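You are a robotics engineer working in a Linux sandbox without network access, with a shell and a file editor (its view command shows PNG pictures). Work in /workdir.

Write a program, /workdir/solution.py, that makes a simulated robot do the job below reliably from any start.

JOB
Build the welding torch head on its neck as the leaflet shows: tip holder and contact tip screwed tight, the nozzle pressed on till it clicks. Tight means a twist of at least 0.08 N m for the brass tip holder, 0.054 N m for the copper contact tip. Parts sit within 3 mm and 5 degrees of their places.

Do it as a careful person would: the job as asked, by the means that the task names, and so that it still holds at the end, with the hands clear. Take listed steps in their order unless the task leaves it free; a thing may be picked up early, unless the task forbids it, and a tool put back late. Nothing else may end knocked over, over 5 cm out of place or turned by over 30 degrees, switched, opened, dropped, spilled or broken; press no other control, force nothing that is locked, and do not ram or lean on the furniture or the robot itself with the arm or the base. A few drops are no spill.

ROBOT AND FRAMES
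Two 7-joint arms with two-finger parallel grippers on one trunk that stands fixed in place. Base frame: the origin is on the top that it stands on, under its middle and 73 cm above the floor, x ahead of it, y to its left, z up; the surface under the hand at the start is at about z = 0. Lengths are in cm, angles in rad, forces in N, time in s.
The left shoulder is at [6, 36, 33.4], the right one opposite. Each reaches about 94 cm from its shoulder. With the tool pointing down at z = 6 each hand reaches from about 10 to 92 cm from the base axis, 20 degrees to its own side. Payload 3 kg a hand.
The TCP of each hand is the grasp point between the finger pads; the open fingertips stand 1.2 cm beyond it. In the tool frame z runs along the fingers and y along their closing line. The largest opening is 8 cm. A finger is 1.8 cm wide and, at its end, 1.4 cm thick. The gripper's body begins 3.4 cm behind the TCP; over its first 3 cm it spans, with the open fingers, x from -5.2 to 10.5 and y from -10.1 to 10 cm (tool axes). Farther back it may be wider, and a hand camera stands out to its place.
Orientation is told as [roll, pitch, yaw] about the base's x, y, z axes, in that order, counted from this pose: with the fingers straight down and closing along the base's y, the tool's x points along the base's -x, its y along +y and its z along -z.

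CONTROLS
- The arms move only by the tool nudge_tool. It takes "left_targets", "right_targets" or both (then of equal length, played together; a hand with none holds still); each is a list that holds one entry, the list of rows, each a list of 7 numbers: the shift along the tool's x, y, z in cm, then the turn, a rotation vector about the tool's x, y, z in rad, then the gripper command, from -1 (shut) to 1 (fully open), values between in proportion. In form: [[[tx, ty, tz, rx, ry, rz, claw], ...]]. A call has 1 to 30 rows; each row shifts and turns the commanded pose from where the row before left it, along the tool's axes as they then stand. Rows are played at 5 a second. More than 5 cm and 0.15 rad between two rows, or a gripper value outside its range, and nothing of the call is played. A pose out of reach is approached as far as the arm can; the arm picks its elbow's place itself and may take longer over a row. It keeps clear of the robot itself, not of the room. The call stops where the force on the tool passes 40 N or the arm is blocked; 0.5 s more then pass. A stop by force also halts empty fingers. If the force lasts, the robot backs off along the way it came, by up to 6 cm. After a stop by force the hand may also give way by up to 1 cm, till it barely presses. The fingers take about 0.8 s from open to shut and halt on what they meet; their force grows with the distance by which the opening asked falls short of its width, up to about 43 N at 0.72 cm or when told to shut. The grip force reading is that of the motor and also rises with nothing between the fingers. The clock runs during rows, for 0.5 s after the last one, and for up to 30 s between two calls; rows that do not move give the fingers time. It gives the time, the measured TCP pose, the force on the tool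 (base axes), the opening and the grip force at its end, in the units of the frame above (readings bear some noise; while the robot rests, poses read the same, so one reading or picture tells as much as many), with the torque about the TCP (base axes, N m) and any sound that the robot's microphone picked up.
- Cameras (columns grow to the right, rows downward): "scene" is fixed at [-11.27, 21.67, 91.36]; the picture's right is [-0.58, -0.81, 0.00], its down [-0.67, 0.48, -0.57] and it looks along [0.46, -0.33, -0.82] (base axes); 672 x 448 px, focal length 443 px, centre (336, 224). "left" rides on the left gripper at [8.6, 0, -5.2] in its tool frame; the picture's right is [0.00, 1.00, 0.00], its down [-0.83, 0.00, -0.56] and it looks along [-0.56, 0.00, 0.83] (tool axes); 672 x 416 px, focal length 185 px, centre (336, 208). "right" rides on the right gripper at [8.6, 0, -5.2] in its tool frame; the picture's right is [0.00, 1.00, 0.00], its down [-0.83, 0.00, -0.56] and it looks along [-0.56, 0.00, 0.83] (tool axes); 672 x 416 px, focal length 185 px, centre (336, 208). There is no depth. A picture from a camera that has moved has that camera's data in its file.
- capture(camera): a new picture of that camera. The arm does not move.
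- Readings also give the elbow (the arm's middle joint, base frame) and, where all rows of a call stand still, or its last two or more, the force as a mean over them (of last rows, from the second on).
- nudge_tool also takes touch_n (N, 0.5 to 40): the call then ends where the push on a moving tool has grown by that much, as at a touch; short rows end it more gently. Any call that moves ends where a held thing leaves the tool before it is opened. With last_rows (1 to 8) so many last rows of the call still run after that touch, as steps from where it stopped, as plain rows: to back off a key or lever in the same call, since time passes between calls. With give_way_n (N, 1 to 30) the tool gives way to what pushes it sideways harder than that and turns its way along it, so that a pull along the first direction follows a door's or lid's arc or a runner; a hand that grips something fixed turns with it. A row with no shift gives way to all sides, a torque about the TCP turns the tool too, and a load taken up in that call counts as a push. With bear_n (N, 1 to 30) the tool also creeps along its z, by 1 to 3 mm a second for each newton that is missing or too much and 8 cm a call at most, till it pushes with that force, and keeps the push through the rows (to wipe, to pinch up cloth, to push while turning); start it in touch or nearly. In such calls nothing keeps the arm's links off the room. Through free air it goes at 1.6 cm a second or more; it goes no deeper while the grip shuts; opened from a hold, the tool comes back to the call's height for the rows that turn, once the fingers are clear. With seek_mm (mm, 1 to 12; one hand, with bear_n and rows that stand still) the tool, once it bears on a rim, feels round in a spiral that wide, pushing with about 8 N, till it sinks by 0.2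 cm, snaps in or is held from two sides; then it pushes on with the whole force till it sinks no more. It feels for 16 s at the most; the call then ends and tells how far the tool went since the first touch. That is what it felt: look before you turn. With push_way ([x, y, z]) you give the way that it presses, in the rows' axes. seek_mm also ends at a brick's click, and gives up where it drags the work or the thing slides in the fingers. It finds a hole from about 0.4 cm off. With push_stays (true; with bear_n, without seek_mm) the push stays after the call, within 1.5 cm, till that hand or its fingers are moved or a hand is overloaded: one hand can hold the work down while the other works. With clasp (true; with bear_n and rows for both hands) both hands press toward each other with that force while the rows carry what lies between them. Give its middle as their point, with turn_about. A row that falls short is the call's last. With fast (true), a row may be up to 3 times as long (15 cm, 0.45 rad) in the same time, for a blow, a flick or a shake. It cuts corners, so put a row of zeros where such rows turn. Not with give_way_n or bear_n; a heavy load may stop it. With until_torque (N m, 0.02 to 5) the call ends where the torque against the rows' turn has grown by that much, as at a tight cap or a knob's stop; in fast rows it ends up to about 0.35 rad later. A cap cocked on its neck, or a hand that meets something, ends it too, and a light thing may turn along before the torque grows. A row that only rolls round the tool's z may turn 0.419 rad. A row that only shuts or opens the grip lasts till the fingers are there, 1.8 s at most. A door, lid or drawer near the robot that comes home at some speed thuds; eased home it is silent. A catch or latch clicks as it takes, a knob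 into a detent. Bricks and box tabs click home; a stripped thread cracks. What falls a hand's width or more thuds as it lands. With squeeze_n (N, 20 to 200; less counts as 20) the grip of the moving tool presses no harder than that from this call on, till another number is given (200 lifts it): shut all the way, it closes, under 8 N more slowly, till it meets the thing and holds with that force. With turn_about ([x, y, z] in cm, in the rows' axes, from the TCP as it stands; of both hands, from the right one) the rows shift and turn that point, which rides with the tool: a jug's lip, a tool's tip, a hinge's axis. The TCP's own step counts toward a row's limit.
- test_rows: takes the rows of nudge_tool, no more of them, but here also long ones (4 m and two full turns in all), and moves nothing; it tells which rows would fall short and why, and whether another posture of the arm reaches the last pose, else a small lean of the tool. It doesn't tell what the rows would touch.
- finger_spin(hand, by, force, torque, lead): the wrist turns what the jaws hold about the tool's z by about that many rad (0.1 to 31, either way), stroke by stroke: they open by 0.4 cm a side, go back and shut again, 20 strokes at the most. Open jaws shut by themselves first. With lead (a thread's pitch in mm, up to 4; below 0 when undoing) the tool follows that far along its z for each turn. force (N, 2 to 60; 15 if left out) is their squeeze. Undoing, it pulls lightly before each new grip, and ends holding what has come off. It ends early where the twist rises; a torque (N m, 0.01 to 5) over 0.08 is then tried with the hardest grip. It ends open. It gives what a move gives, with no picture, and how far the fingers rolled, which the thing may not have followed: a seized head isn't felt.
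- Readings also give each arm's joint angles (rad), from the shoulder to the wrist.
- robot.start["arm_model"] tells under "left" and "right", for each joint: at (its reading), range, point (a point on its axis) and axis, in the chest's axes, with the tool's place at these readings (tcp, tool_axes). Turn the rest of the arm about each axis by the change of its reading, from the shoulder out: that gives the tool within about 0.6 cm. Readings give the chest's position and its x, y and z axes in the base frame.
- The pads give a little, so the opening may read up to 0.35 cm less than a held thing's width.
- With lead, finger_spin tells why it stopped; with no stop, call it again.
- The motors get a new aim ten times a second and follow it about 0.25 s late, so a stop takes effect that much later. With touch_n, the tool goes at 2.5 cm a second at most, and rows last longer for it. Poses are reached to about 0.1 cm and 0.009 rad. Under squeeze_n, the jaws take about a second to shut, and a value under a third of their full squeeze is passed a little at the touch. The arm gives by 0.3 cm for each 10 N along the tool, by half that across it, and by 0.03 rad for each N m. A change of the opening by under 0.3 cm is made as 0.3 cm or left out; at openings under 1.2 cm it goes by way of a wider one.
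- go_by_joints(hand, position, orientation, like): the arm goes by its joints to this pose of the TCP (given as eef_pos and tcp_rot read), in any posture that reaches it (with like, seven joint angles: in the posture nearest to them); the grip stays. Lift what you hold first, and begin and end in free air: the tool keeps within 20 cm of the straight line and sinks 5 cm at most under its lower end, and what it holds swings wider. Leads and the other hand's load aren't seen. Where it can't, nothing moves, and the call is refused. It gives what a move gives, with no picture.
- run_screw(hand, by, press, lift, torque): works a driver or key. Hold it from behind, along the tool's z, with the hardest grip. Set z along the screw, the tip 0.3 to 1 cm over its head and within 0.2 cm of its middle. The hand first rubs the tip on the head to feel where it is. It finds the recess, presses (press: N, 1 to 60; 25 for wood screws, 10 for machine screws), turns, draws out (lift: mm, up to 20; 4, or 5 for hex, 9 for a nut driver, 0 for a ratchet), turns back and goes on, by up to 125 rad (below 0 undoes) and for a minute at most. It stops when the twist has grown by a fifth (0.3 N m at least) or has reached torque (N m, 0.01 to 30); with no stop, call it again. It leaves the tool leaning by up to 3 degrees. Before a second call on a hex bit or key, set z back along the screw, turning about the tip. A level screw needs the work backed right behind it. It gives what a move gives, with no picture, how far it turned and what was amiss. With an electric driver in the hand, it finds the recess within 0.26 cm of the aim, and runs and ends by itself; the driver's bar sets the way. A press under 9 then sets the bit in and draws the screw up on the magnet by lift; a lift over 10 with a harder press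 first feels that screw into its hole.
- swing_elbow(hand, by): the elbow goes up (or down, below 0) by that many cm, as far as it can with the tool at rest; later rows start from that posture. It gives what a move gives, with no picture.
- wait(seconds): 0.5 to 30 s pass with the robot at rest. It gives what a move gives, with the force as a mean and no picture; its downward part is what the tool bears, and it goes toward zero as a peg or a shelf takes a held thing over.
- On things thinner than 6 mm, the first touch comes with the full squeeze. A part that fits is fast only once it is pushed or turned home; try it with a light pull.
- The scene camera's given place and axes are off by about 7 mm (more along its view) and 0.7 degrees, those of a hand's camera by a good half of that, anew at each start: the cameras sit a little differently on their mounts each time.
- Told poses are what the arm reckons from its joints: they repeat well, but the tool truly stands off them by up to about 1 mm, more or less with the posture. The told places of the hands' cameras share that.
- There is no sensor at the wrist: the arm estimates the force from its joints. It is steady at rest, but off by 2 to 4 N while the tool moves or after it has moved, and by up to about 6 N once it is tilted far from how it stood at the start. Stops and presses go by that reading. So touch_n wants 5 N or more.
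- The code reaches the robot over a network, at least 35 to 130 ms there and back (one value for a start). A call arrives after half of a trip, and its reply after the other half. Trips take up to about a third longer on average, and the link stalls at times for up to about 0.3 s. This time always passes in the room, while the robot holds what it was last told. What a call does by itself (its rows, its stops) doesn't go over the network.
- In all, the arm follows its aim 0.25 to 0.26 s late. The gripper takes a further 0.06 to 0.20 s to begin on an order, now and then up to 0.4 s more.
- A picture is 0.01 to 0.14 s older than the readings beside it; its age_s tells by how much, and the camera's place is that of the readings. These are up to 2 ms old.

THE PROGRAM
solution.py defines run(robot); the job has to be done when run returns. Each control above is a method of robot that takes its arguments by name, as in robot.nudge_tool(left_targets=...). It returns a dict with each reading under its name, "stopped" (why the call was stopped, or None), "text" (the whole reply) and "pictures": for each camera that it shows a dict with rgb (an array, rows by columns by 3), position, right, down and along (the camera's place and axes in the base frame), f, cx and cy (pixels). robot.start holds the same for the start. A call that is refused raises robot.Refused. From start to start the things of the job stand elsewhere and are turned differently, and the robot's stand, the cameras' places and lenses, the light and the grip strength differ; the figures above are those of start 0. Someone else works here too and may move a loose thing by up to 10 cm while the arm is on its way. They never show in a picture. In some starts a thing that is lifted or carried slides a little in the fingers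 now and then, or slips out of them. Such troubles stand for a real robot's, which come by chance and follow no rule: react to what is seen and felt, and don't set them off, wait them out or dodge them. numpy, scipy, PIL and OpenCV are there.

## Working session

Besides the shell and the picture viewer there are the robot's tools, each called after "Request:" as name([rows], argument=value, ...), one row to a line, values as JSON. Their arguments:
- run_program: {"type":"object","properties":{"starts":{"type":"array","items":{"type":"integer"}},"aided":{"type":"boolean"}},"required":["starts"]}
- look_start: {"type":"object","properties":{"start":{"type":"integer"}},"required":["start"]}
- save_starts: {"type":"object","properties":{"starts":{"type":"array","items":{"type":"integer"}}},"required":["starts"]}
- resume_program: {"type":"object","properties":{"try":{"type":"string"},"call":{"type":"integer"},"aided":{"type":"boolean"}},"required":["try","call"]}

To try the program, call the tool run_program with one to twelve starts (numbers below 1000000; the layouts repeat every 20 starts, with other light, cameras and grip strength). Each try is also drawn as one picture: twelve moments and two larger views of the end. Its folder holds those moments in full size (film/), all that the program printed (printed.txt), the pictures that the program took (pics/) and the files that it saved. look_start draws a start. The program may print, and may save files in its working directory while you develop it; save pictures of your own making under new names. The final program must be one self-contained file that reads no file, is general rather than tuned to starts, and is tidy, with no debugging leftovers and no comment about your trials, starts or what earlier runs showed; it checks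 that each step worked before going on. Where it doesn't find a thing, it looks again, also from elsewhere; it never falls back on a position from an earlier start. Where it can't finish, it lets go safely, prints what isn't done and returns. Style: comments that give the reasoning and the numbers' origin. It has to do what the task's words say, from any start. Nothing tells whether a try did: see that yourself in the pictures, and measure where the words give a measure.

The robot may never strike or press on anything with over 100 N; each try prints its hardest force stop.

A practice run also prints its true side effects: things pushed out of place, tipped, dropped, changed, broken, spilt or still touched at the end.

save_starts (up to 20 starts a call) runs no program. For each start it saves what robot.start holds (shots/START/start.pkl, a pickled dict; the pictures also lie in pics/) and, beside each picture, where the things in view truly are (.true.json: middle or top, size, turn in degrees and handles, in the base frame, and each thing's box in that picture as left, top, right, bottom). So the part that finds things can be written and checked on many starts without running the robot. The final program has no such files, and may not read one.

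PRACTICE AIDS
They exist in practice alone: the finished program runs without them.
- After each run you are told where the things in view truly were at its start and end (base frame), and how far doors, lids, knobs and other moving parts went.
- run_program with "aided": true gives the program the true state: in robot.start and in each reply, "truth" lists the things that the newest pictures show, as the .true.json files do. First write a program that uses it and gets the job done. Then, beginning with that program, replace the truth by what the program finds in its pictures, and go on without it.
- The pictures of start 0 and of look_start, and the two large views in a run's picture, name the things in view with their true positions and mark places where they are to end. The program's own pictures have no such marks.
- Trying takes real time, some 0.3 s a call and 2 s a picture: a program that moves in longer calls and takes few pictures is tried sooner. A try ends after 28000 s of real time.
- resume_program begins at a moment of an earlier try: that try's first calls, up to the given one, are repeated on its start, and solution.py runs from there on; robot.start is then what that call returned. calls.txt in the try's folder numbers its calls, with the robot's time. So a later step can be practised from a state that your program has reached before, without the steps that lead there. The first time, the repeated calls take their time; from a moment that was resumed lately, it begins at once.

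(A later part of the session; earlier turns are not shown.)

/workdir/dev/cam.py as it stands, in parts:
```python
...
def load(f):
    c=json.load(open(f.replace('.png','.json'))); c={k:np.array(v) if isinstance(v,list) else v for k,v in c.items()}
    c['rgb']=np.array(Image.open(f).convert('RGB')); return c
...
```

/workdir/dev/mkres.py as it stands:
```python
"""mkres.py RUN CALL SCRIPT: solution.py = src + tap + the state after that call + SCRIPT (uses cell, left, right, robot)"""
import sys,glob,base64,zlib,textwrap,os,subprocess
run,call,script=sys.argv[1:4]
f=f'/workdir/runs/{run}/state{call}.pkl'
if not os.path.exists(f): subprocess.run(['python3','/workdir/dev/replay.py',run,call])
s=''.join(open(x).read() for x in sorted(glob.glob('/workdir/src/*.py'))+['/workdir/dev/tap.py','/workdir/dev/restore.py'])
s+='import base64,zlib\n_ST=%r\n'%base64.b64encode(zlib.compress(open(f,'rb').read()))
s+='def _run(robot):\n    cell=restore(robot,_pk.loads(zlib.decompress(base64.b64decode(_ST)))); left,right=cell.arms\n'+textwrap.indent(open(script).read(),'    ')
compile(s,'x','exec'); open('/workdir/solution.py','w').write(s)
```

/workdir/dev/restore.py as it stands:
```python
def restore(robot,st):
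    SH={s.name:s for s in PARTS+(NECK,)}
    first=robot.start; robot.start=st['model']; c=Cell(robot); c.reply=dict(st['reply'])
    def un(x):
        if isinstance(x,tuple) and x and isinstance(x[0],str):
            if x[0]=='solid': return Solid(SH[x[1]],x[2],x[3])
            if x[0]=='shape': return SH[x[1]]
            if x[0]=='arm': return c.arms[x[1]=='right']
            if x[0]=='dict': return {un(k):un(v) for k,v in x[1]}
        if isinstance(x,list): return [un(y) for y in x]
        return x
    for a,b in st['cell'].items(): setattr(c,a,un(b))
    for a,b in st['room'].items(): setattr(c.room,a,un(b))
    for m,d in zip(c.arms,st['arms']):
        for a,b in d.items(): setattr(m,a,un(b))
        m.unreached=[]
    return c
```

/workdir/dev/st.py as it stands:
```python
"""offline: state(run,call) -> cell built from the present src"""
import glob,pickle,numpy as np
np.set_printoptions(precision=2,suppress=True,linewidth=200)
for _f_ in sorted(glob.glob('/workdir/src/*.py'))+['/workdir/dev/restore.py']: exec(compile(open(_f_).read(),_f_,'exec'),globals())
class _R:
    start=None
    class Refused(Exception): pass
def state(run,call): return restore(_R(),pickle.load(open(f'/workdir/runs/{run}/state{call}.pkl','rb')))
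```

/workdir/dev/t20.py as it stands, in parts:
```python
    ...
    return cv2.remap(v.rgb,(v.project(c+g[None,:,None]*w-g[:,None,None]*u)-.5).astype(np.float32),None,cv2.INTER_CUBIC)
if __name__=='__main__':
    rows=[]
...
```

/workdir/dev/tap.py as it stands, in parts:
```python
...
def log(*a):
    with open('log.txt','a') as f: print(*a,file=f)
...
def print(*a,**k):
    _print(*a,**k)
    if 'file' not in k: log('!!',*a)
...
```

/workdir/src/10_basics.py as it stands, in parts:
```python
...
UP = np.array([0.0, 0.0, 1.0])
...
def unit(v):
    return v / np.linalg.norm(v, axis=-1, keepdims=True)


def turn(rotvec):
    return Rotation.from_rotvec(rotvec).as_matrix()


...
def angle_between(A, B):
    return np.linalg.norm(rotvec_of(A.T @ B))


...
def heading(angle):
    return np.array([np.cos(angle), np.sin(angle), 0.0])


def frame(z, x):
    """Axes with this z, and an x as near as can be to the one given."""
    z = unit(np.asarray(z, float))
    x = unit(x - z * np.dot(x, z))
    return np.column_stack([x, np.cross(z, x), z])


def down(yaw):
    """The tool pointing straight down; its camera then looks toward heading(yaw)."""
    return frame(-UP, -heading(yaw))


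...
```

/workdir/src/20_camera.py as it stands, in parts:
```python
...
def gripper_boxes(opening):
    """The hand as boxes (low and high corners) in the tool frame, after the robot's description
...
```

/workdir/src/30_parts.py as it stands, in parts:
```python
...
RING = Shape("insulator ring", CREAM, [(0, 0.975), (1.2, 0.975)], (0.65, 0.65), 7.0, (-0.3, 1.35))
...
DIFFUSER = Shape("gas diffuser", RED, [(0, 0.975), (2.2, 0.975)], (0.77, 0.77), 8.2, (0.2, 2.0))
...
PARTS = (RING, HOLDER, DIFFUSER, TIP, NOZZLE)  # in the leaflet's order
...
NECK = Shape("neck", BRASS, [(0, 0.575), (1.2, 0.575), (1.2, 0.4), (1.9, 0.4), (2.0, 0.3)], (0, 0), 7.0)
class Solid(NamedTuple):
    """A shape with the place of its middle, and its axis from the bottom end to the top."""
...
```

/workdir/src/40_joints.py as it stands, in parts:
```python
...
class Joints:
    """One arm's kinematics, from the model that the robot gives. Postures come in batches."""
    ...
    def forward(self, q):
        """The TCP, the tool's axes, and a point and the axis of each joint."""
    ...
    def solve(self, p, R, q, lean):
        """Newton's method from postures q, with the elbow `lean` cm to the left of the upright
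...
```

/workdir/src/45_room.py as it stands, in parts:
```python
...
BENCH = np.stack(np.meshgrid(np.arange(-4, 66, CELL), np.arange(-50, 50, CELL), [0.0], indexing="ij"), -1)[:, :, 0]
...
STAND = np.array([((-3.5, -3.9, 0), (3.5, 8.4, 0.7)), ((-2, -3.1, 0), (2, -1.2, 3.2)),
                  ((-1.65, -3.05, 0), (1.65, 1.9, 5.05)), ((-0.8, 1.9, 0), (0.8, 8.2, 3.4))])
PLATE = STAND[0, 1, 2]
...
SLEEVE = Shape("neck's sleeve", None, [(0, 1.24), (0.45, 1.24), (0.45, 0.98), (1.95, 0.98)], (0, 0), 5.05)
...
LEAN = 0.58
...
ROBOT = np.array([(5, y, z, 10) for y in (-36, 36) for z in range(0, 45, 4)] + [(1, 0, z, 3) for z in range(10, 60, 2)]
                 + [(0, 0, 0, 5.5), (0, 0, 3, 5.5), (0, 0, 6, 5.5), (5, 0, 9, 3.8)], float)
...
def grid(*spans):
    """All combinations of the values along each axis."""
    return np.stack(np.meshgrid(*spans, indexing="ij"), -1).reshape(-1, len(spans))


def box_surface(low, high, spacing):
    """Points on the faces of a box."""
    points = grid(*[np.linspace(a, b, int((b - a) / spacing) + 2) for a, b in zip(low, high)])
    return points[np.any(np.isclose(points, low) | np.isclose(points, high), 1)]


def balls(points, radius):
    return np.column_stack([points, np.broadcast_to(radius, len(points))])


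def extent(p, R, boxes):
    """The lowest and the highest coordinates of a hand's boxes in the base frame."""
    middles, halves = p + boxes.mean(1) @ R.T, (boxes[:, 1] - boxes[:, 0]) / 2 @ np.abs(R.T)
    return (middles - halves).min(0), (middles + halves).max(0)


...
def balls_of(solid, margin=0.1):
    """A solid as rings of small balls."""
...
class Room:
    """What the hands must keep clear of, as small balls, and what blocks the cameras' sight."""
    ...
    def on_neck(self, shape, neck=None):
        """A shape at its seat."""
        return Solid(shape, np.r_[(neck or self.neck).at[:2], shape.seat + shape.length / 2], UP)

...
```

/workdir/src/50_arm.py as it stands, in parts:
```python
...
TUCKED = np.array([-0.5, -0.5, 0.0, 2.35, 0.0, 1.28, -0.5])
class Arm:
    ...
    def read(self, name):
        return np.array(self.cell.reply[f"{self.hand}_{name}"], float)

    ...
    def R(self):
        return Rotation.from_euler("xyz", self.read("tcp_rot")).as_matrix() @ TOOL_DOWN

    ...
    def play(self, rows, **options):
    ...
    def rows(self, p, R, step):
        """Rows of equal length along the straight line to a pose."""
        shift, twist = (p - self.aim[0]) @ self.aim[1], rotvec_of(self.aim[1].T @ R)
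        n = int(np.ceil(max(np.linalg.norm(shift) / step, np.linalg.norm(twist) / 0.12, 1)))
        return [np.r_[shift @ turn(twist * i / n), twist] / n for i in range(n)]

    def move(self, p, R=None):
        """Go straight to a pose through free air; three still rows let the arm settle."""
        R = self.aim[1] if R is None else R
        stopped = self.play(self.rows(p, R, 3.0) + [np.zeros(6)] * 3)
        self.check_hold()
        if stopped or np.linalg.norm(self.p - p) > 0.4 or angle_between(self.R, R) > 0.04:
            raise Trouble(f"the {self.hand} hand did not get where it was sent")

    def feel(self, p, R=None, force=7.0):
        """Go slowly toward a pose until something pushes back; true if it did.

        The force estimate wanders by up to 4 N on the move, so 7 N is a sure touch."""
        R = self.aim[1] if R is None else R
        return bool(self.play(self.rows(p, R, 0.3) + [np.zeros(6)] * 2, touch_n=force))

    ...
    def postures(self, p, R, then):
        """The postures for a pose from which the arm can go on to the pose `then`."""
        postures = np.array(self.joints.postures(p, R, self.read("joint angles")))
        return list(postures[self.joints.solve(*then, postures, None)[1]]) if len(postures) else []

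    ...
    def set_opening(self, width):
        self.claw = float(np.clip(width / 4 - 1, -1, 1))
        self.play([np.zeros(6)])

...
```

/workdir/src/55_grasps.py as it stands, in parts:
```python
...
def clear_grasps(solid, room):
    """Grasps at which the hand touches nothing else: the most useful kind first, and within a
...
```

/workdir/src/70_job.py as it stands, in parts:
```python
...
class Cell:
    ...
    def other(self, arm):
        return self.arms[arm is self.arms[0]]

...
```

```bash
cd /workdir && cat > dev/cover.py <<'EOF'
"""how many resting places near the stand can be got at"""
exec(open('/workdir/dev/st.py').read())
import sys,time
def mkroom(gap,built,nx=35.0):
    r=Room(); r.neck=Solid(NECK,np.array([nx,0,8.0]),UP); r.built=list(built); base=np.array([nx,0,0]); axes=np.eye(3)
    foot=base+[gap,0,0]; board=frame(np.array([LEAN,0,1]),np.array([1.,0,0]))
    r.stand,r.board=(base,axes),(foot,board,np.array([[(-0.5,-70,-1),(1,70,31)]]))
    r.open_bench=(BENCH-foot)[...,0]<-0.5
    r.fixed=r.fixed_things() if hasattr(r,'fixed_things') else np.vstack([balls(base+box_surface(*b,0.4),0.05) for b in STAND]+[balls_of(r.on_neck(SLEEVE)),balls_of(r.on_neck(NECK)),
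        balls(foot+grid([0.0],np.arange(-45,45.0),np.arange(0,32.0))@board.T,0.7),ROBOT])
    return r
def hits(s,r,boxes):
    P=balls_of(s)[:,:3]-r.stand[0]
    return any(np.all((P>b[0])&(P<b[1]-[0,0,.02]),1).any() for b in boxes) or (((P+r.stand[0]-r.board[0])@r.board[1][:,0])>0).any()
def place(shape,kind,r,rng):
    base=r.stand[0]
    while True:
        stands=(shape is RING and rng.random()<0.85) or (shape is DIFFUSER and rng.random()<0.25)
        ax=UP if stands else heading(rng.uniform(0,2*np.pi)); h=shape.length/2 if stands else shape.radius
        if kind=='plate': at=np.r_[rng.uniform(-3.4,3.4),rng.uniform(-3.8,8.3),h+PLATE]
        elif kind=='edge':
            e=rng.choice(4,p=[.32,.32,.18,.18]); n=heading(e//2*np.pi/2+e%2*np.pi)
            at=np.r_[n[0]*(3.55+shape.radius),rng.uniform(-3.9,8.4),h] if e<2 else np.r_[rng.uniform(-3.5,3.5),2.25+n[1]*(6.2+shape.radius),h]
            if not stands: ax=np.cross(UP,n)*rng.choice([-1,1])
        elif kind=='near': at=np.r_[rng.uniform(-7.5,7.5),rng.uniform(-8,12.4),h]
        elif kind=='foot':
            at=np.r_[r.board[0][0]-base[0]-shape.radius*0.62,rng.uniform(-20,20),h]
            if not stands: ax=heading(np.pi/2)*rng.choice([-1,1])
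        elif kind=='behind': at=np.r_[rng.uniform(7.5,r.board[0][0]-base[0]),rng.uniform(-12,14),h]
        s=Solid(shape,base+at,ax)
        if kind!='plate' and np.all(np.abs(at[:2]-[0,2.25])<[3.5,6.15]): continue
        if not hits(s,r,STAND): return s
def study(kinds,shapes,n,gaps=(10.5,12,15),verbose=False):
    for kind in kinds:
        line=kind.ljust(7)
        for shape in shapes:
            rng=np.random.default_rng(1); res=[]; t=time.time()
            for i in range(n):
                r=mkroom(gaps[i%len(gaps)],PARTS[:PARTS.index(shape)]); s=place(shape,kind,r,rng)
                g=next(clear_grasps(s,r),None); res.append(g.purpose[0] if g else '-')
                if verbose and res[-1] in verbose: print('   ',res[-1],kind,shape.name,gaps[i%len(gaps)],s.at-r.stand[0],s.axis)
            line+=' %s %s %.1fs'%(shape.name.split()[-1][:4],''.join(sorted(res)),(time.time()-t)/n)
        print(line,flush=True)
if __name__=='__main__': study(('plate','edge','near','foot','behind'),PARTS,12)
EOF
time python3 dev/cover.py
```

```text
plate   ring --fffffffffr 0.4s hold rrrrrrrsssss 1.6s diff fffprrrrssss 0.9s tip --rrrrrsssss 1.3s nozz prrrrrssssss 1.2s
edge    ring ffffffffffss 0.3s hold ---------sss 1.4s diff ffssssssssss 0.3s tip ----------ss 1.6s nozz prrrrsssssss 0.9s
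near    ring fffffffffffs 0.3s hold pppppprsssss 0.3s diff fpppppprssss 0.3s tip pppppsssssss 0.2s nozz ppppprssssss 0.3s
foot    ring ------------ 1.9s hold ------------ 2.0s diff ------------ 2.2s tip ------------ 3.1s nozz ------------ 3.3s
behind  ring -fffffffffrs 0.9s hold -rrrssssssss 1.9s diff fffprrrsssss 1.1s tip -rrrssssssss 1.5s nozz --prrrrrrsss 2.6s
real	6m21.970s
user	6m4.594s
sys	0m0.557s
```

```bash
cd /workdir && cat > dev/s4.py <<'EOF'
arm=right
def tr(tag,word='brass tip holder'):
    r=robot.capture(camera=arm.hand); t=[t for t in r['truth'] if t['name']==word]
    for t in t: log('   ',tag,t['centre'],t['yaw'],t['tilt'],'hand',arm.p,arm.read('wrist_force')); return np.array(t['centre'])
R0=arm.aim[1]; ax=-R0[:,0]; side=R0[:,1]
arm.move(arm.p+4*UP); arm.set_opening(0.0)
c=tr('start')
def drag(c,d,R,off=np.zeros(3)):
    low=-extent(np.zeros(3),R,gripper_boxes(0.0)[:2])[0][2]
    arm.move(c+off+UP*(0.7+low+1.0),R); t=arm.feel(c+off+UP*(0.7+low-0.6),R); tr('touch %s'%t)
    arm.play(arm.rows(arm.aim[0]+d,R,0.5)); tr('dragged')
    arm.move(arm.p+3*UP); cell.reply=robot.wait(seconds=1); return tr('lifted')
c=drag(c,-4*ax,R0)
c=drag(c,4*side,R0,-1.0*side)
c=drag(c,-4*side,R0,1.0*side)
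c=drag(c,3*ax+3*side,R0,-0.7*side)
c=drag(c,3*ax,R0@turn([0,0.5,0]))
EOF
python3 dev/mkres.py 032_start21 207 dev/s4.py
```

```text
(no output)
```

Request:
resume_program(try="032_start21", call=207, aided=true)

```text
start 21: the program ran to its end; ended at 467 s after 43 calls; force stops 0; side effects: none; picture: runs/041_start21/film.png
truly, at the start (base frame, cm): insulator ring middle [15.1, 6.8, 0.6], turned -6.0 degrees; gas diffuser middle [25.4, 4.5, 1.1], turned -72.0 degrees; brass tip holder middle [37.4, -1.3, 0.7], turned 62.0 degrees; copper contact tip middle [16.5, 19.8, 0.5], turned 110.0 degrees; gas nozzle middle [32.3, -17.7, 1.2], turned -12.0 degrees; torch head leaflet middle [54.0, -2.3, 13.3], turned -90.0 degrees; power board leaflet middle [57.4, -55.0, 13.3], turned -90.0 degrees; striped capacitor middle [37.0, -31.5, 3.5], turned -90.0 degrees; board relay middle [37.5, -37.9, 2.1], turned 0.0 degrees
truly, at the end (base frame, cm): gas diffuser middle [25.4, 4.5, 1.1], turned -72.0 degrees; brass tip holder middle [25.4, 14.7, 0.7], turned -3.0 degrees; copper contact tip middle [16.5, 19.8, 0.5], turned 110.0 degrees; torch head leaflet middle [54.0, -2.3, 13.3], turned -90.0 degrees
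```

```bash
cd /workdir && grep -E '^    ' runs/041_start21/log.txt | cut -c1-190
```

```text
    start [26.7, 14.0, 0.7] 178.0 90 hand [26.6  13.15  5.38] [ 0.2 -0.5 -0.7]
    touch True [26.7, 14.1, 0.7] 178.0 90 hand [26.8  14.06  2.62] [-0.1 -0.8  0.3]
    dragged [26.7, 13.8, 0.7] 178.0 90 hand [26.8  10.11  2.62] [-1.3 -1.3 -1.8]
    lifted [26.7, 13.8, 0.7] 178.0 90 hand [26.78 10.11  5.6 ] [ 0.3 -0.2 -1.3]
    touch True [26.7, 13.8, 0.7] 178.0 90 hand [27.67 13.85  2.6 ] [-0.1 -0.3 -1. ]
    dragged [25.8, 13.8, 0.7] -3.0 90 hand [23.65 13.82  2.59] [-0.9 -0.9 -1.5]
    lifted [25.8, 13.8, 0.7] -3.0 90 hand [23.63 13.74  5.6 ] [-0.8 -2.1 -0.5]
    touch True [25.8, 13.8, 0.7] -3.0 90 hand [24.78 13.72  2.59] [-0.7 -0.6  1. ]
    dragged [26.0, 13.8, 0.7] -3.0 90 hand [28.76 13.68  2.59] [-0.5  0.6 -1. ]
    lifted [26.0, 13.8, 0.7] -3.0 90 hand [28.76 13.7   5.55] [-1.2 -2.2 -1.3]
    touch True [26.0, 13.8, 0.7] -3.0 90 hand [26.69 13.83  2.62] [-1.2 -0.2 -0.5]
    dragged [25.4, 14.7, 0.7] -3.0 90 hand [23.72 16.75  2.62] [ 0.3 -0.6 -0.1]
    lifted [25.4, 14.7, 0.7] -3.0 90 hand [23.77 16.67  5.62] [-0.6 -1.1 -0.6]
    touch True [25.4, 14.7, 0.7] -3.0 90 hand [25.51 14.72  2.89] [ 0.4 -0.6 -0.5]
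    dragged [25.4, 14.7, 0.7] -3.0 90 hand [25.46 17.64  2.82] [ 0.  -2.5 -0.9]
    lifted [25.4, 14.7, 0.7] -3.0 90 hand [25.4  17.56  5.73] [-0.1 -1.3 -1. ]
```

```bash
cd /workdir && sed -i 's/arm.play(arm.rows(arm.aim\[0\]+d,R,0.5)); tr/arm.move(arm.p-0.2*UP); tr("pressed"); arm.play(arm.rows(arm.aim[0]+d,R,0.5)); tr/' dev/s4.py && python3 dev/mkres.py 032_start21 207 dev/s4.py
```

```text
(no output)
```

Request:
resume_program(try="032_start21", call=207, aided=true)

```text
start 21: the program ran to its end; ended at 473 s after 53 calls; force stops 0; side effects: none; picture: runs/042_start21/film.png
truly, at the start (base frame, cm): insulator ring middle [15.1, 6.8, 0.6], turned -6.0 degrees; gas diffuser middle [25.4, 4.5, 1.1], turned -72.0 degrees; brass tip holder middle [37.4, -1.3, 0.7], turned 62.0 degrees; copper contact tip middle [16.5, 19.8, 0.5], turned 110.0 degrees; gas nozzle middle [32.3, -17.7, 1.2], turned -12.0 degrees; torch head leaflet middle [54.0, -2.3, 13.3], turned -90.0 degrees; power board leaflet middle [57.4, -55.0, 13.3], turned -90.0 degrees; striped capacitor middle [37.0, -31.5, 3.5], turned -90.0 degrees; board relay middle [37.5, -37.9, 2.1], turned 0.0 degrees
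truly, at the end (base frame, cm): gas diffuser middle [25.4, 4.5, 1.1], turned -72.0 degrees; brass tip holder middle [24.7, 15.7, 0.7], turned -3.0 degrees; copper contact tip middle [16.5, 19.8, 0.5], turned 110.0 degrees; torch head leaflet middle [54.0, -2.3, 13.3], turned -90.0 degrees
```

```bash
cd /workdir && grep -E '^    ' runs/042_start21/log.txt | cut -c1-190
```

```text
    start [26.7, 14.0, 0.7] 178.0 90 hand [26.6  13.15  5.38] [ 0.2 -0.5 -0.7]
    touch True [26.7, 14.1, 0.7] 178.0 90 hand [26.73 14.03  2.62] [ 0.7 -1.4  0. ]
    pressed [26.7, 14.1, 0.7] 178.0 90 hand [26.76 14.04  2.61] [ 0.8 -2.7  4.1]
    dragged [26.7, 10.2, 0.7] 177.0 90 hand [26.69 10.14  2.6 ] [0.  0.4 4.2]
    lifted [26.6, 10.1, 0.7] 178.0 90 hand [26.63 10.11  5.4 ] [-1.8 -0.9 -1.6]
    touch True [26.6, 10.1, 0.7] 178.0 90 hand [27.63 10.16  2.6 ] [-1.  -1.5  0.1]
    pressed [26.6, 10.1, 0.7] 178.0 90 hand [27.64 10.16  2.59] [-1.5 -3.1  4.8]
    dragged [24.6, 10.0, 0.7] -2.0 90 hand [23.66 10.15  2.6 ] [-0.3 -1.4  2.7]
    lifted [24.6, 10.0, 0.7] -2.0 90 hand [23.61 10.07  5.39] [ 0.  -1.9 -0.4]
    touch True [24.6, 10.0, 0.7] -2.0 90 hand [23.62 10.01  2.6 ] [-0.4  0.   0.2]
    pressed [24.6, 10.0, 0.7] -2.0 90 hand [23.63 10.02  2.6 ] [-0.9 -1.8  4.8]
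    dragged [26.6, 10.1, 0.7] 178.0 90 hand [27.58 10.05  2.58] [-1.3 -1.2  3.1]
    lifted [26.6, 10.1, 0.7] 178.0 90 hand [27.56 10.03  5.36] [-0.8 -0.7 -1.1]
    touch True [26.6, 10.1, 0.7] 178.0 90 hand [27.33 10.17  2.6 ] [ 0.7 -0.4  0.2]
    pressed [26.6, 10.1, 0.7] 178.0 90 hand [27.34 10.17  2.59] [ 0.1 -2.1  5.1]
    dragged [24.8, 12.8, 0.7] -3.0 90 hand [24.39 13.2   2.58] [ 0.6 -2.1  3.5]
    lifted [24.7, 12.8, 0.7] -3.0 90 hand [24.38 13.12  5.42] [-0.1 -1.8 -2. ]
    touch True [24.8, 12.9, 0.7] -3.0 90 hand [24.71 12.91  2.88] [-0.7 -0.4 -0.6]
    pressed [24.7, 12.9, 0.7] -3.0 90 hand [24.66 12.93  2.84] [ 0.2 -1.4  3.2]
    dragged [24.7, 15.7, 0.7] -3.0 90 hand [24.71 15.82  2.85] [ 0.  -6.4  5.2]
    lifted [24.7, 15.7, 0.7] -3.0 90 hand [24.7  15.77  5.65] [-0.5 -2.1 -1.6]
```

```bash
cd /workdir && cat > dev/t22.py <<'EOF'
exec(open('/workdir/dev/st.py').read())
c=state('032_start9',183)
def best(a,p,R):
    Q=[q for q in a.joints.postures(p,R,TUCKED) if abs(q[2])<1.3]
    return Q[0] if Q else None
import sys
z=10.
for g in c.arms:
  t=c.other(g); print('giver',g.hand)
  for x in (24,28,32,36):
    line='%d '%x
    for y in range(-20,21,5):
        s=''
        for psi in (-0.5,0,0.5):
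            Z=turn(psi*UP); R=Z@frame([0,-g.side,-1],np.array([0,g.side,-1.0])); p=np.array([x,y,z])
            T=frame(R[:,0],R[:,2]); pt=p-2.2*R[:,0]+0.7*R[:,2]
            ok=all(best(g,p-k*R[:,2],R) is not None for k in(0,7)) and all(best(t,pt-k*T[:,2],T) is not None for k in (0,6))
            s+='o' if ok else '.'
        line+=' %3d:%s'%(y,s)
    print(line,flush=True)
EOF
time python3 dev/t22.py
```

```text
giver left
24  -20:... -15:... -10:...  -5:...   0:...   5:...  10:...  15:...  20:...
28  -20:..o -15:..o -10:.o.  -5:...   0:.o.   5:.o.  10:...  15:...  20:o..
32  -20:... -15:..o -10:..o  -5:.o.   0:.o.   5:.oo  10:.oo  15:o..  20:o..
36  -20:..o -15:... -10:.oo  -5:ooo   0:ooo   5:.oo  10:ooo  15:.o.  20:o..
giver right
24  -20:... -15:... -10:...  -5:...   0:...   5:...  10:...  15:...  20:...
28  -20:..o -15:... -10:...  -5:.o.   0:.o.   5:...  10:.o.  15:o..  20:o..
32  -20:..o -15:..o -10:oo.  -5:oo.   0:.o.   5:.o.  10:o..  15:o..  20:...
36  -20:..o -15:.o. -10:ooo  -5:oo.   0:ooo   5:ooo  10:oo.  15:...  20:o..
real	0m6.261s
user	0m6.350s
sys	0m0.076s
```

```bash
cd /workdir && cat > dev/t23.py <<'EOF'
exec(open('/workdir/dev/st.py').read())
c=state('032_start9',183); rng=np.random.default_rng(0)
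def allq(a,p,R):
    J=a.joints; n=300
    out=p-20*R[:,2]-J.shoulder; b=J.axes[0,2]*np.arctan2(out[1],out[0])
    seeds=np.column_stack([b+rng.normal(0,.3,n),rng.uniform(-.6,.6,n),rng.normal(0,.3,n),np.full(n,2.4),rng.uniform(-1.5,1.5,n),rng.uniform(0.3,1.5,n),rng.uniform(-3.5,2,n)])
    lean=rng.choice([0.,-7,7,-14,14],n); q,ok=J.solve(p,R,seeds,lean); U=[]
    for x,l in zip(q[ok],lean[ok]):
        if all(np.abs(x-u).max()>.15 for u,_ in U): U.append((x,l))
    return sorted(U,key=lambda u:abs(u[1]))
g,t=c.arms
for p in ([28,-5,10],[28,10,10],[32,-10,10],[32,15,10]):
    p=np.array(p,float); R=frame([0,-1,-1],np.array([0,1,-1.0])); T=frame(R[:,0],R[:,2]); pt=p-2.2*R[:,0]+0.7*R[:,2]
    for a,P,S in((g,p,R),(g,p-7*R[:,2],R),(t,pt,T),(t,pt-6*T[:,2],T)):
        print(p,a.hand,P,len(a.joints.postures(P,S,TUCKED)),*['\n      %s %d'%u for u in allq(a,P,S) if abs(u[0][2])<1.5][:3])
EOF
python3 dev/t23.py
```

```text
[28. -5. 10.] left [28. -5. 10.] 5 
      [ 0.7   0.22  0.34  2.53  2.29  0.42 -2.79] 0 
      [ 1.69  0.25 -0.63  2.57  2.25  0.58 -2.59] -7 
      [ 0.09  0.38  0.91  2.48  2.41  0.27 -3.07] 7
[28. -5. 10.] left [28.   -0.05 14.95] 5 
      [ 1.87 -0.06 -0.88  2.71  2.09  0.41 -2.59] 0 
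      [ 2.46 -0.28 -1.49  2.66  2.18  0.23 -2.81] 7 
      [-0.29 -0.18  1.31  2.74  2.06  0.6  -2.43] -7
[28. -5. 10.] right [28.   -7.05 11.06] 5 
      [ 1.91 -0.06 -1.1   2.84  2.08  0.54 -2.77] 0 
      [-0.52 -0.17  1.37  2.87  2.08  0.72 -2.64] 7 
      [-0.79  0.51  1.5   2.74  2.29  0.18 -3.26] -14
[28. -5. 10.] right [ 28.   -11.29  15.3 ] 1 
      [ 1.73 -0.53 -1.04  2.95  1.79  0.16 -2.69] -14
[28. 10. 10.] left [28. 10. 10.] 5 
      [ 1.84 -0.06 -1.11  2.89  2.04  0.58 -2.83] 0 
      [-0.6  -0.17  1.37  2.92  2.05  0.77 -2.71] -7
[28. 10. 10.] left [28.   14.95 14.95] 0
[28. 10. 10.] right [28.    7.95 11.06] 4 
      [ 0.76  0.24  0.33  2.45  2.28  0.37 -2.73] 0 
      [ 0.18  0.39  0.88  2.4   2.43  0.22 -3.04] -7 
      [ 1.7   0.27 -0.59  2.5   2.23  0.54 -2.52] 7
[28. 10. 10.] right [28.    3.71 15.3 ] 6 
      [-0.1   0.06  1.15  2.61  2.12  0.37 -2.57] 0 
      [ 2.54  0.17 -1.48  2.65  2.09  0.55 -2.4 ] 7 
      [-0.38  0.29  1.42  2.56  2.24  0.19 -2.83] -7
[ 32. -10.  10.] left [ 32. -10.  10.] 6 
      [ 0.76  0.34  0.28  2.34  2.17  0.37 -2.67] 0 
      [ 1.46  0.35 -0.42  2.38  2.14  0.55 -2.49] -7 
      [ 0.26  0.48  0.78  2.28  2.28  0.19 -2.95] 7
[ 32. -10.  10.] left [32.   -5.05 14.95] 6 
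      [ 0.4   0.13  0.59  2.52  2.    0.38 -2.51] 0 
      [ 2.01  0.19 -1.03  2.55  2.    0.57 -2.37] -7 
      [-0.22  0.33  1.21  2.47  2.06  0.18 -2.71] 7
[ 32. -10.  10.] right [ 32.   -12.05  11.06] 6 
      [ 1.55 -0.06 -0.96  2.86  1.82  0.61 -2.72] 0 
      [ 2.04 -0.28 -1.48  2.84  1.8   0.4  -2.8 ] -7 
      [-0.73 -0.18  1.35  2.88  1.86  0.81 -2.65] 7
[ 32. -10.  10.] right [ 32.   -16.29  15.3 ] 1
[32. 15. 10.] left [32. 15. 10.] 6 
      [ 1.66 -0.06 -1.18  2.89  1.77  0.64 -2.77] 0 
      [-0.91 -0.17  1.42  2.9   1.81  0.84 -2.72] -7
[32. 15. 10.] left [32.   19.95 14.95] 0
[32. 15. 10.] right [32.   12.95 11.06] 5 
      [ 0.81  0.37  0.28  2.26  2.14  0.32 -2.6 ] 0 
      [ 1.48  0.37 -0.4   2.31  2.11  0.51 -2.41] 7 
      [ 0.32  0.51  0.77  2.2   2.26  0.14 -2.9 ] -7
[32. 15. 10.] right [32.    8.71 15.3 ] 6 
      [ 0.6   0.18  0.45  2.42  2.    0.33 -2.47] 0 
      [ 1.83  0.22 -0.79  2.46  2.    0.53 -2.32] 7 
      [-0.02  0.37  1.08  2.37  2.08  0.14 -2.7 ] -7
```

```bash
cd /workdir && python3 - <<'EOF'
exec(open('/workdir/dev/st.py').read())
for f in sorted(glob.glob('/workdir/runs/03[2-7]_*/rec.pkl')):
    s,rec=pickle.load(open(f,'rb')); last=s
    for n,k,r in rec:
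        if isinstance(r,tuple): continue
        if n=='go_by_joints' and r['stopped']:
            h=k['hand']; a=np.array(last[h+'_joint angles']); b=np.array(k['like']); m=np.array(r[h+'_joint angles'])
            print(f.split('/')[-2],'delta',b-a,'share',(m-a)/(b-a))
        if 'left_eef_pos' in r: last=r
# durations against the linear way's sag and stray
out=[]
for f in sorted(glob.glob('/workdir/runs/03[12]_*/rec.pkl')):
    s,rec=pickle.load(open(f,'rb')); last=s; J={h:Joints(s,h) for h in('left','right')}
    for n,k,r in rec:
        if n=='go_by_joints':
            h=k['hand']; a=np.array(last[h+'_joint angles']); b=np.array(k['like']); P=J[h].forward(a+np.linspace(0,1,17)[:,None]*(b-a))[0]
            d=unit(P[-1]-P[0]+1e-9); stray=np.linalg.norm(np.cross(P-P[0],d),axis=1).max(); sag=min(P[0,2],P[-1,2])-P[:,2].min()
            out.append((sag,stray,np.abs(b-a).max(),-1 if isinstance(r,tuple) else np.abs(np.array(r[h+'_joint angles'])-b).max(),max(P[0,2],0),P[-1,2]))
        if isinstance(r,dict) and 'left_eef_pos' in r: last=r
out=np.array(out); print(len(out)); print(out[(out[:,0]>4)|(out[:,1]>17)|(out[:,3]<0)|(out[:,3]>.3)][:45])
EOF
```

```text
032_start0 delta [ 1.04 -0.72 -1.35  0.6   2.21 -0.5   1.38] share [0.2  0.28 0.19 0.23 0.11 0.15 0.3 ]
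032_start0 delta [ 1.89 -0.63 -2.1   0.04  2.2  -0.36  1.02] share [ 0.54  0.45  0.6  -6.52  0.51  0.16  1.07]
035_start0 delta [-1.01  0.72  1.33 -0.6  -2.21  0.49 -1.38] share [1.   1.   1.   0.99 1.   0.99 0.99]
036_start0 delta [ 1.03 -0.72 -1.35  0.6   2.22 -0.5   1.38] share [0.75 0.83 0.83 0.77 0.8  0.48 1.02]
037_start0 delta [-1.05  0.7   1.35 -0.58 -2.21  0.48 -1.38] share [0.59 0.8  0.68 1.   0.89 1.01 0.65]
473
[[ 0.    0.55  0.31 -1.   35.01 35.  ]
 [ 3.38  3.39  1.07 -1.   35.01 35.  ]
 [ 3.69  3.8   1.34 -1.   35.01 35.  ]
 [ 9.15  9.23  1.55 -1.   35.01 35.  ]
 [ 0.   18.22  1.81  0.13 41.74 21.  ]
 [ 0.   17.1   1.69  0.04 41.73 21.  ]
 [ 0.   18.73  1.71  0.05 41.85 21.  ]
 [ 0.   18.66  1.59  0.02 41.76 32.  ]
 [ 0.    0.01  3.94  0.36 21.04 21.  ]
 [ 6.09  6.17  1.43  0.04 21.03 21.  ]
 [ 4.79  4.88  1.96  0.02 20.93 21.  ]
 [ 5.46  5.74  1.95  0.01 21.06 21.  ]
 [ 6.2   8.94  2.21  1.96 21.05 22.  ]
 [10.45 10.86  4.23  0.07 21.   21.  ]
 [10.88 11.12  2.64  0.03 21.   21.  ]
 [10.39 11.46  1.89  0.07 21.01 21.  ]
 [10.7  10.86  2.2   1.08 21.07 22.  ]
 [ 0.   18.67  1.59  0.03 41.75 32.  ]
 [13.78 14.39  3.64 -1.   34.99 35.  ]
 [12.97 13.01  3.02 -1.   34.98 35.  ]
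 [15.99 20.02  3.13  0.01 30.01 41.84]
 [ 0.   18.87  1.88  0.02 41.84 21.  ]
 [16.5  16.71  3.05  0.07 34.95 35.  ]
 [16.86 17.1   2.3   0.02 35.   35.  ]
 [ 5.24  5.37  3.41 -1.   21.01 21.  ]
 [11.14 11.21  2.99  0.06 34.98 35.  ]
 [ 7.02  7.05  2.41  0.29 34.94 35.  ]
 [ 5.27  5.71  2.69  0.01 21.05 21.  ]
 [ 5.29  5.45  4.28  0.07 20.97 21.  ]
 [ 0.   18.68  1.59  0.02 41.85 32.  ]
 [ 5.69  6.43  2.69  0.04 20.98 21.  ]
 [ 5.14  5.93  2.72  0.   21.15 21.  ]
 [ 4.04  5.91  4.11  0.07 26.04 30.  ]
 [13.38 20.4   2.91  0.06 41.84 35.  ]
 [ 6.75  7.26  2.67  0.06 20.96 21.  ]
 [ 0.   18.66  1.59  0.04 41.84 32.  ]
 [13.37 20.42  2.85  0.02 41.85 35.  ]
 [ 6.9   7.38  2.67  0.   20.96 21.  ]
 [13.39 20.42  2.84  0.02 41.85 35.  ]
 [ 6.89  7.38  2.67  0.01 20.96 21.  ]
 [13.38 20.41  2.9   0.07 41.84 35.  ]
 [ 6.83  7.33  2.68  0.06 21.   21.  ]]
```

```bash
cd /workdir && python3 - <<'EOF'
exec(open('/workdir/dev/st.py').read())
for f in sorted(glob.glob('/workdir/runs/03[2-7]_*/rec.pkl')):
    s,rec=pickle.load(open(f,'rb')); last=s; J=state('032_start0',126).arms[0].joints
    for n,k,r in rec:
        if isinstance(r,tuple): continue
        if n=='go_by_joints' and r['stopped']:
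            h=k['hand']; a=np.array(last[h+'_joint angles']); b=np.array(k['like']); m=np.array(r[h+'_joint angles'])
            P,R=J.forward(a+np.linspace(0,1,101)[:,None]*(b-a))[:2]; p,S=J.forward(m[None])[:2]
            d=np.linalg.norm(P-p,axis=1); i=d.argmin(); print(f.split('/')[-2],'nearest',i,d[i].round(1),'angle',round(angle_between(R[i],S[0]),2),p[0],P[i],'lowest',P[:,2].min().round(1), 'line',P[0],P[-1])
        if 'left_eef_pos' in r: last=r
EOF
```

```text
032_start0 nearest 16 2.0 angle 0.2 [ 31.31 -10.71  17.31] [ 30.44 -12.38  16.75] lowest 14.9 line [ 34.58 -14.81  21.05] [36.  0. 22.]
032_start0 nearest 89 5.1 angle 0.63 [36.42 -4.28 17.18] [34.08  0.01 18.72] lowest 10.3 line [26.   -0.94 21.07] [36. -0. 22.]
035_start0 nearest 100 0.1 angle 0.01 [ 34.55 -14.79  20.89] [ 34.63 -14.83  21.  ] lowest 14.9 line [36.    0.02 21.94] [ 34.63 -14.83  21.  ]
036_start0 nearest 88 0.5 angle 0.18 [34.92 -3.12 21.05] [34.87 -2.8  20.64] lowest 14.7 line [ 34.52 -14.83  20.9 ] [36.  0. 22.]
037_start0 nearest 88 1.3 angle 0.33 [ 31.86 -13.01  16.59] [ 31.6  -12.19  17.52] lowest 14.8 line [36.   -0.   22.02] [ 34.95 -13.93  21.  ]
```

```bash
cd /workdir && cp -r src src_bak032 && cat > /tmp/e1.py <<'EOF'
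exec(open('/workdir/dev/ed.py').read())
print(open('/workdir/dev/ed.py').read())
EOF
python3 /tmp/e1.py; cat > dev/t24.py <<'EOF'
exec(open('/workdir/dev/st.py').read())
import time
c=state('032_start9',183); rng=np.random.default_rng(0)
def allq(a,p,R):
    J=a.joints; n=200
    out=p-20*R[:,2]-J.shoulder; b=J.axes[0,2]*np.arctan2(out[1],out[0])
    seeds=np.column_stack([b+rng.normal(0,.3,n),rng.uniform(-.6,.6,n),rng.normal(0,.3,n),np.full(n,2.4),rng.uniform(-2,2,n),rng.uniform(0.3,1.5,n),rng.uniform(-3.5,2,n)])
    lean=rng.choice([0.,-7,7,-14,14],n); q,ok=J.solve(p,R,seeds,lean); return q[ok]
nat=lambda Q:any(abs(q[2])<1.3 for q in Q)
from collections import Counter
C=Counter(); T=0
for i in range(300):
    a=c.arms[i%2]; p=np.array([rng.uniform(12,46),rng.uniform(-25,25),rng.choice([1.5,8,21])]); pitch=rng.choice([0,0,.35,-.35,.7]); R=down(rng.uniform(0,6.3))@turn([0,pitch,0])
    t=time.time(); Q=a.joints.postures(p,R,TUCKED); T+=time.time()-t; A=allq(a,p,R)
    C[(pitch!=0,'mine nat' if nat(Q) else 'mine twisted' if len(Q) else 'mine none','all nat' if nat(A) else 'all twisted' if len(A) else 'all none')]+=1
for k in sorted(C): print(k,C[k])
print(T/300)
EOF
python3 dev/t24.py
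```

```text
def sub(f,a,b):
    f='/workdir/src/'+f if '/' not in f else f
    s=open(f).read(); assert s.count(a)==1,(f,a,s.count(a)); open(f,'w').write(s.replace(a,b))
def between(f,a,b,new):
    f='/workdir/src/'+f if '/' not in f else f
    s=open(f).read(); assert s.count(a)==1,(f,a,s.count(a)); i=s.index(a); j=s.index(b,i+len(a)) if b else len(s); open(f,'w').write(s[:i]+new+s[j:])

(np.False_, 'mine nat', 'all nat') 100
(np.False_, 'mine none', 'all nat') 2
(np.False_, 'mine none', 'all none') 9
(np.False_, 'mine none', 'all twisted') 1
(np.False_, 'mine twisted', 'all nat') 5
(np.True_, 'mine nat', 'all nat') 167
(np.True_, 'mine none', 'all nat') 2
(np.True_, 'mine none', 'all none') 12
(np.True_, 'mine twisted', 'all nat') 2
0.00683502991994222
```

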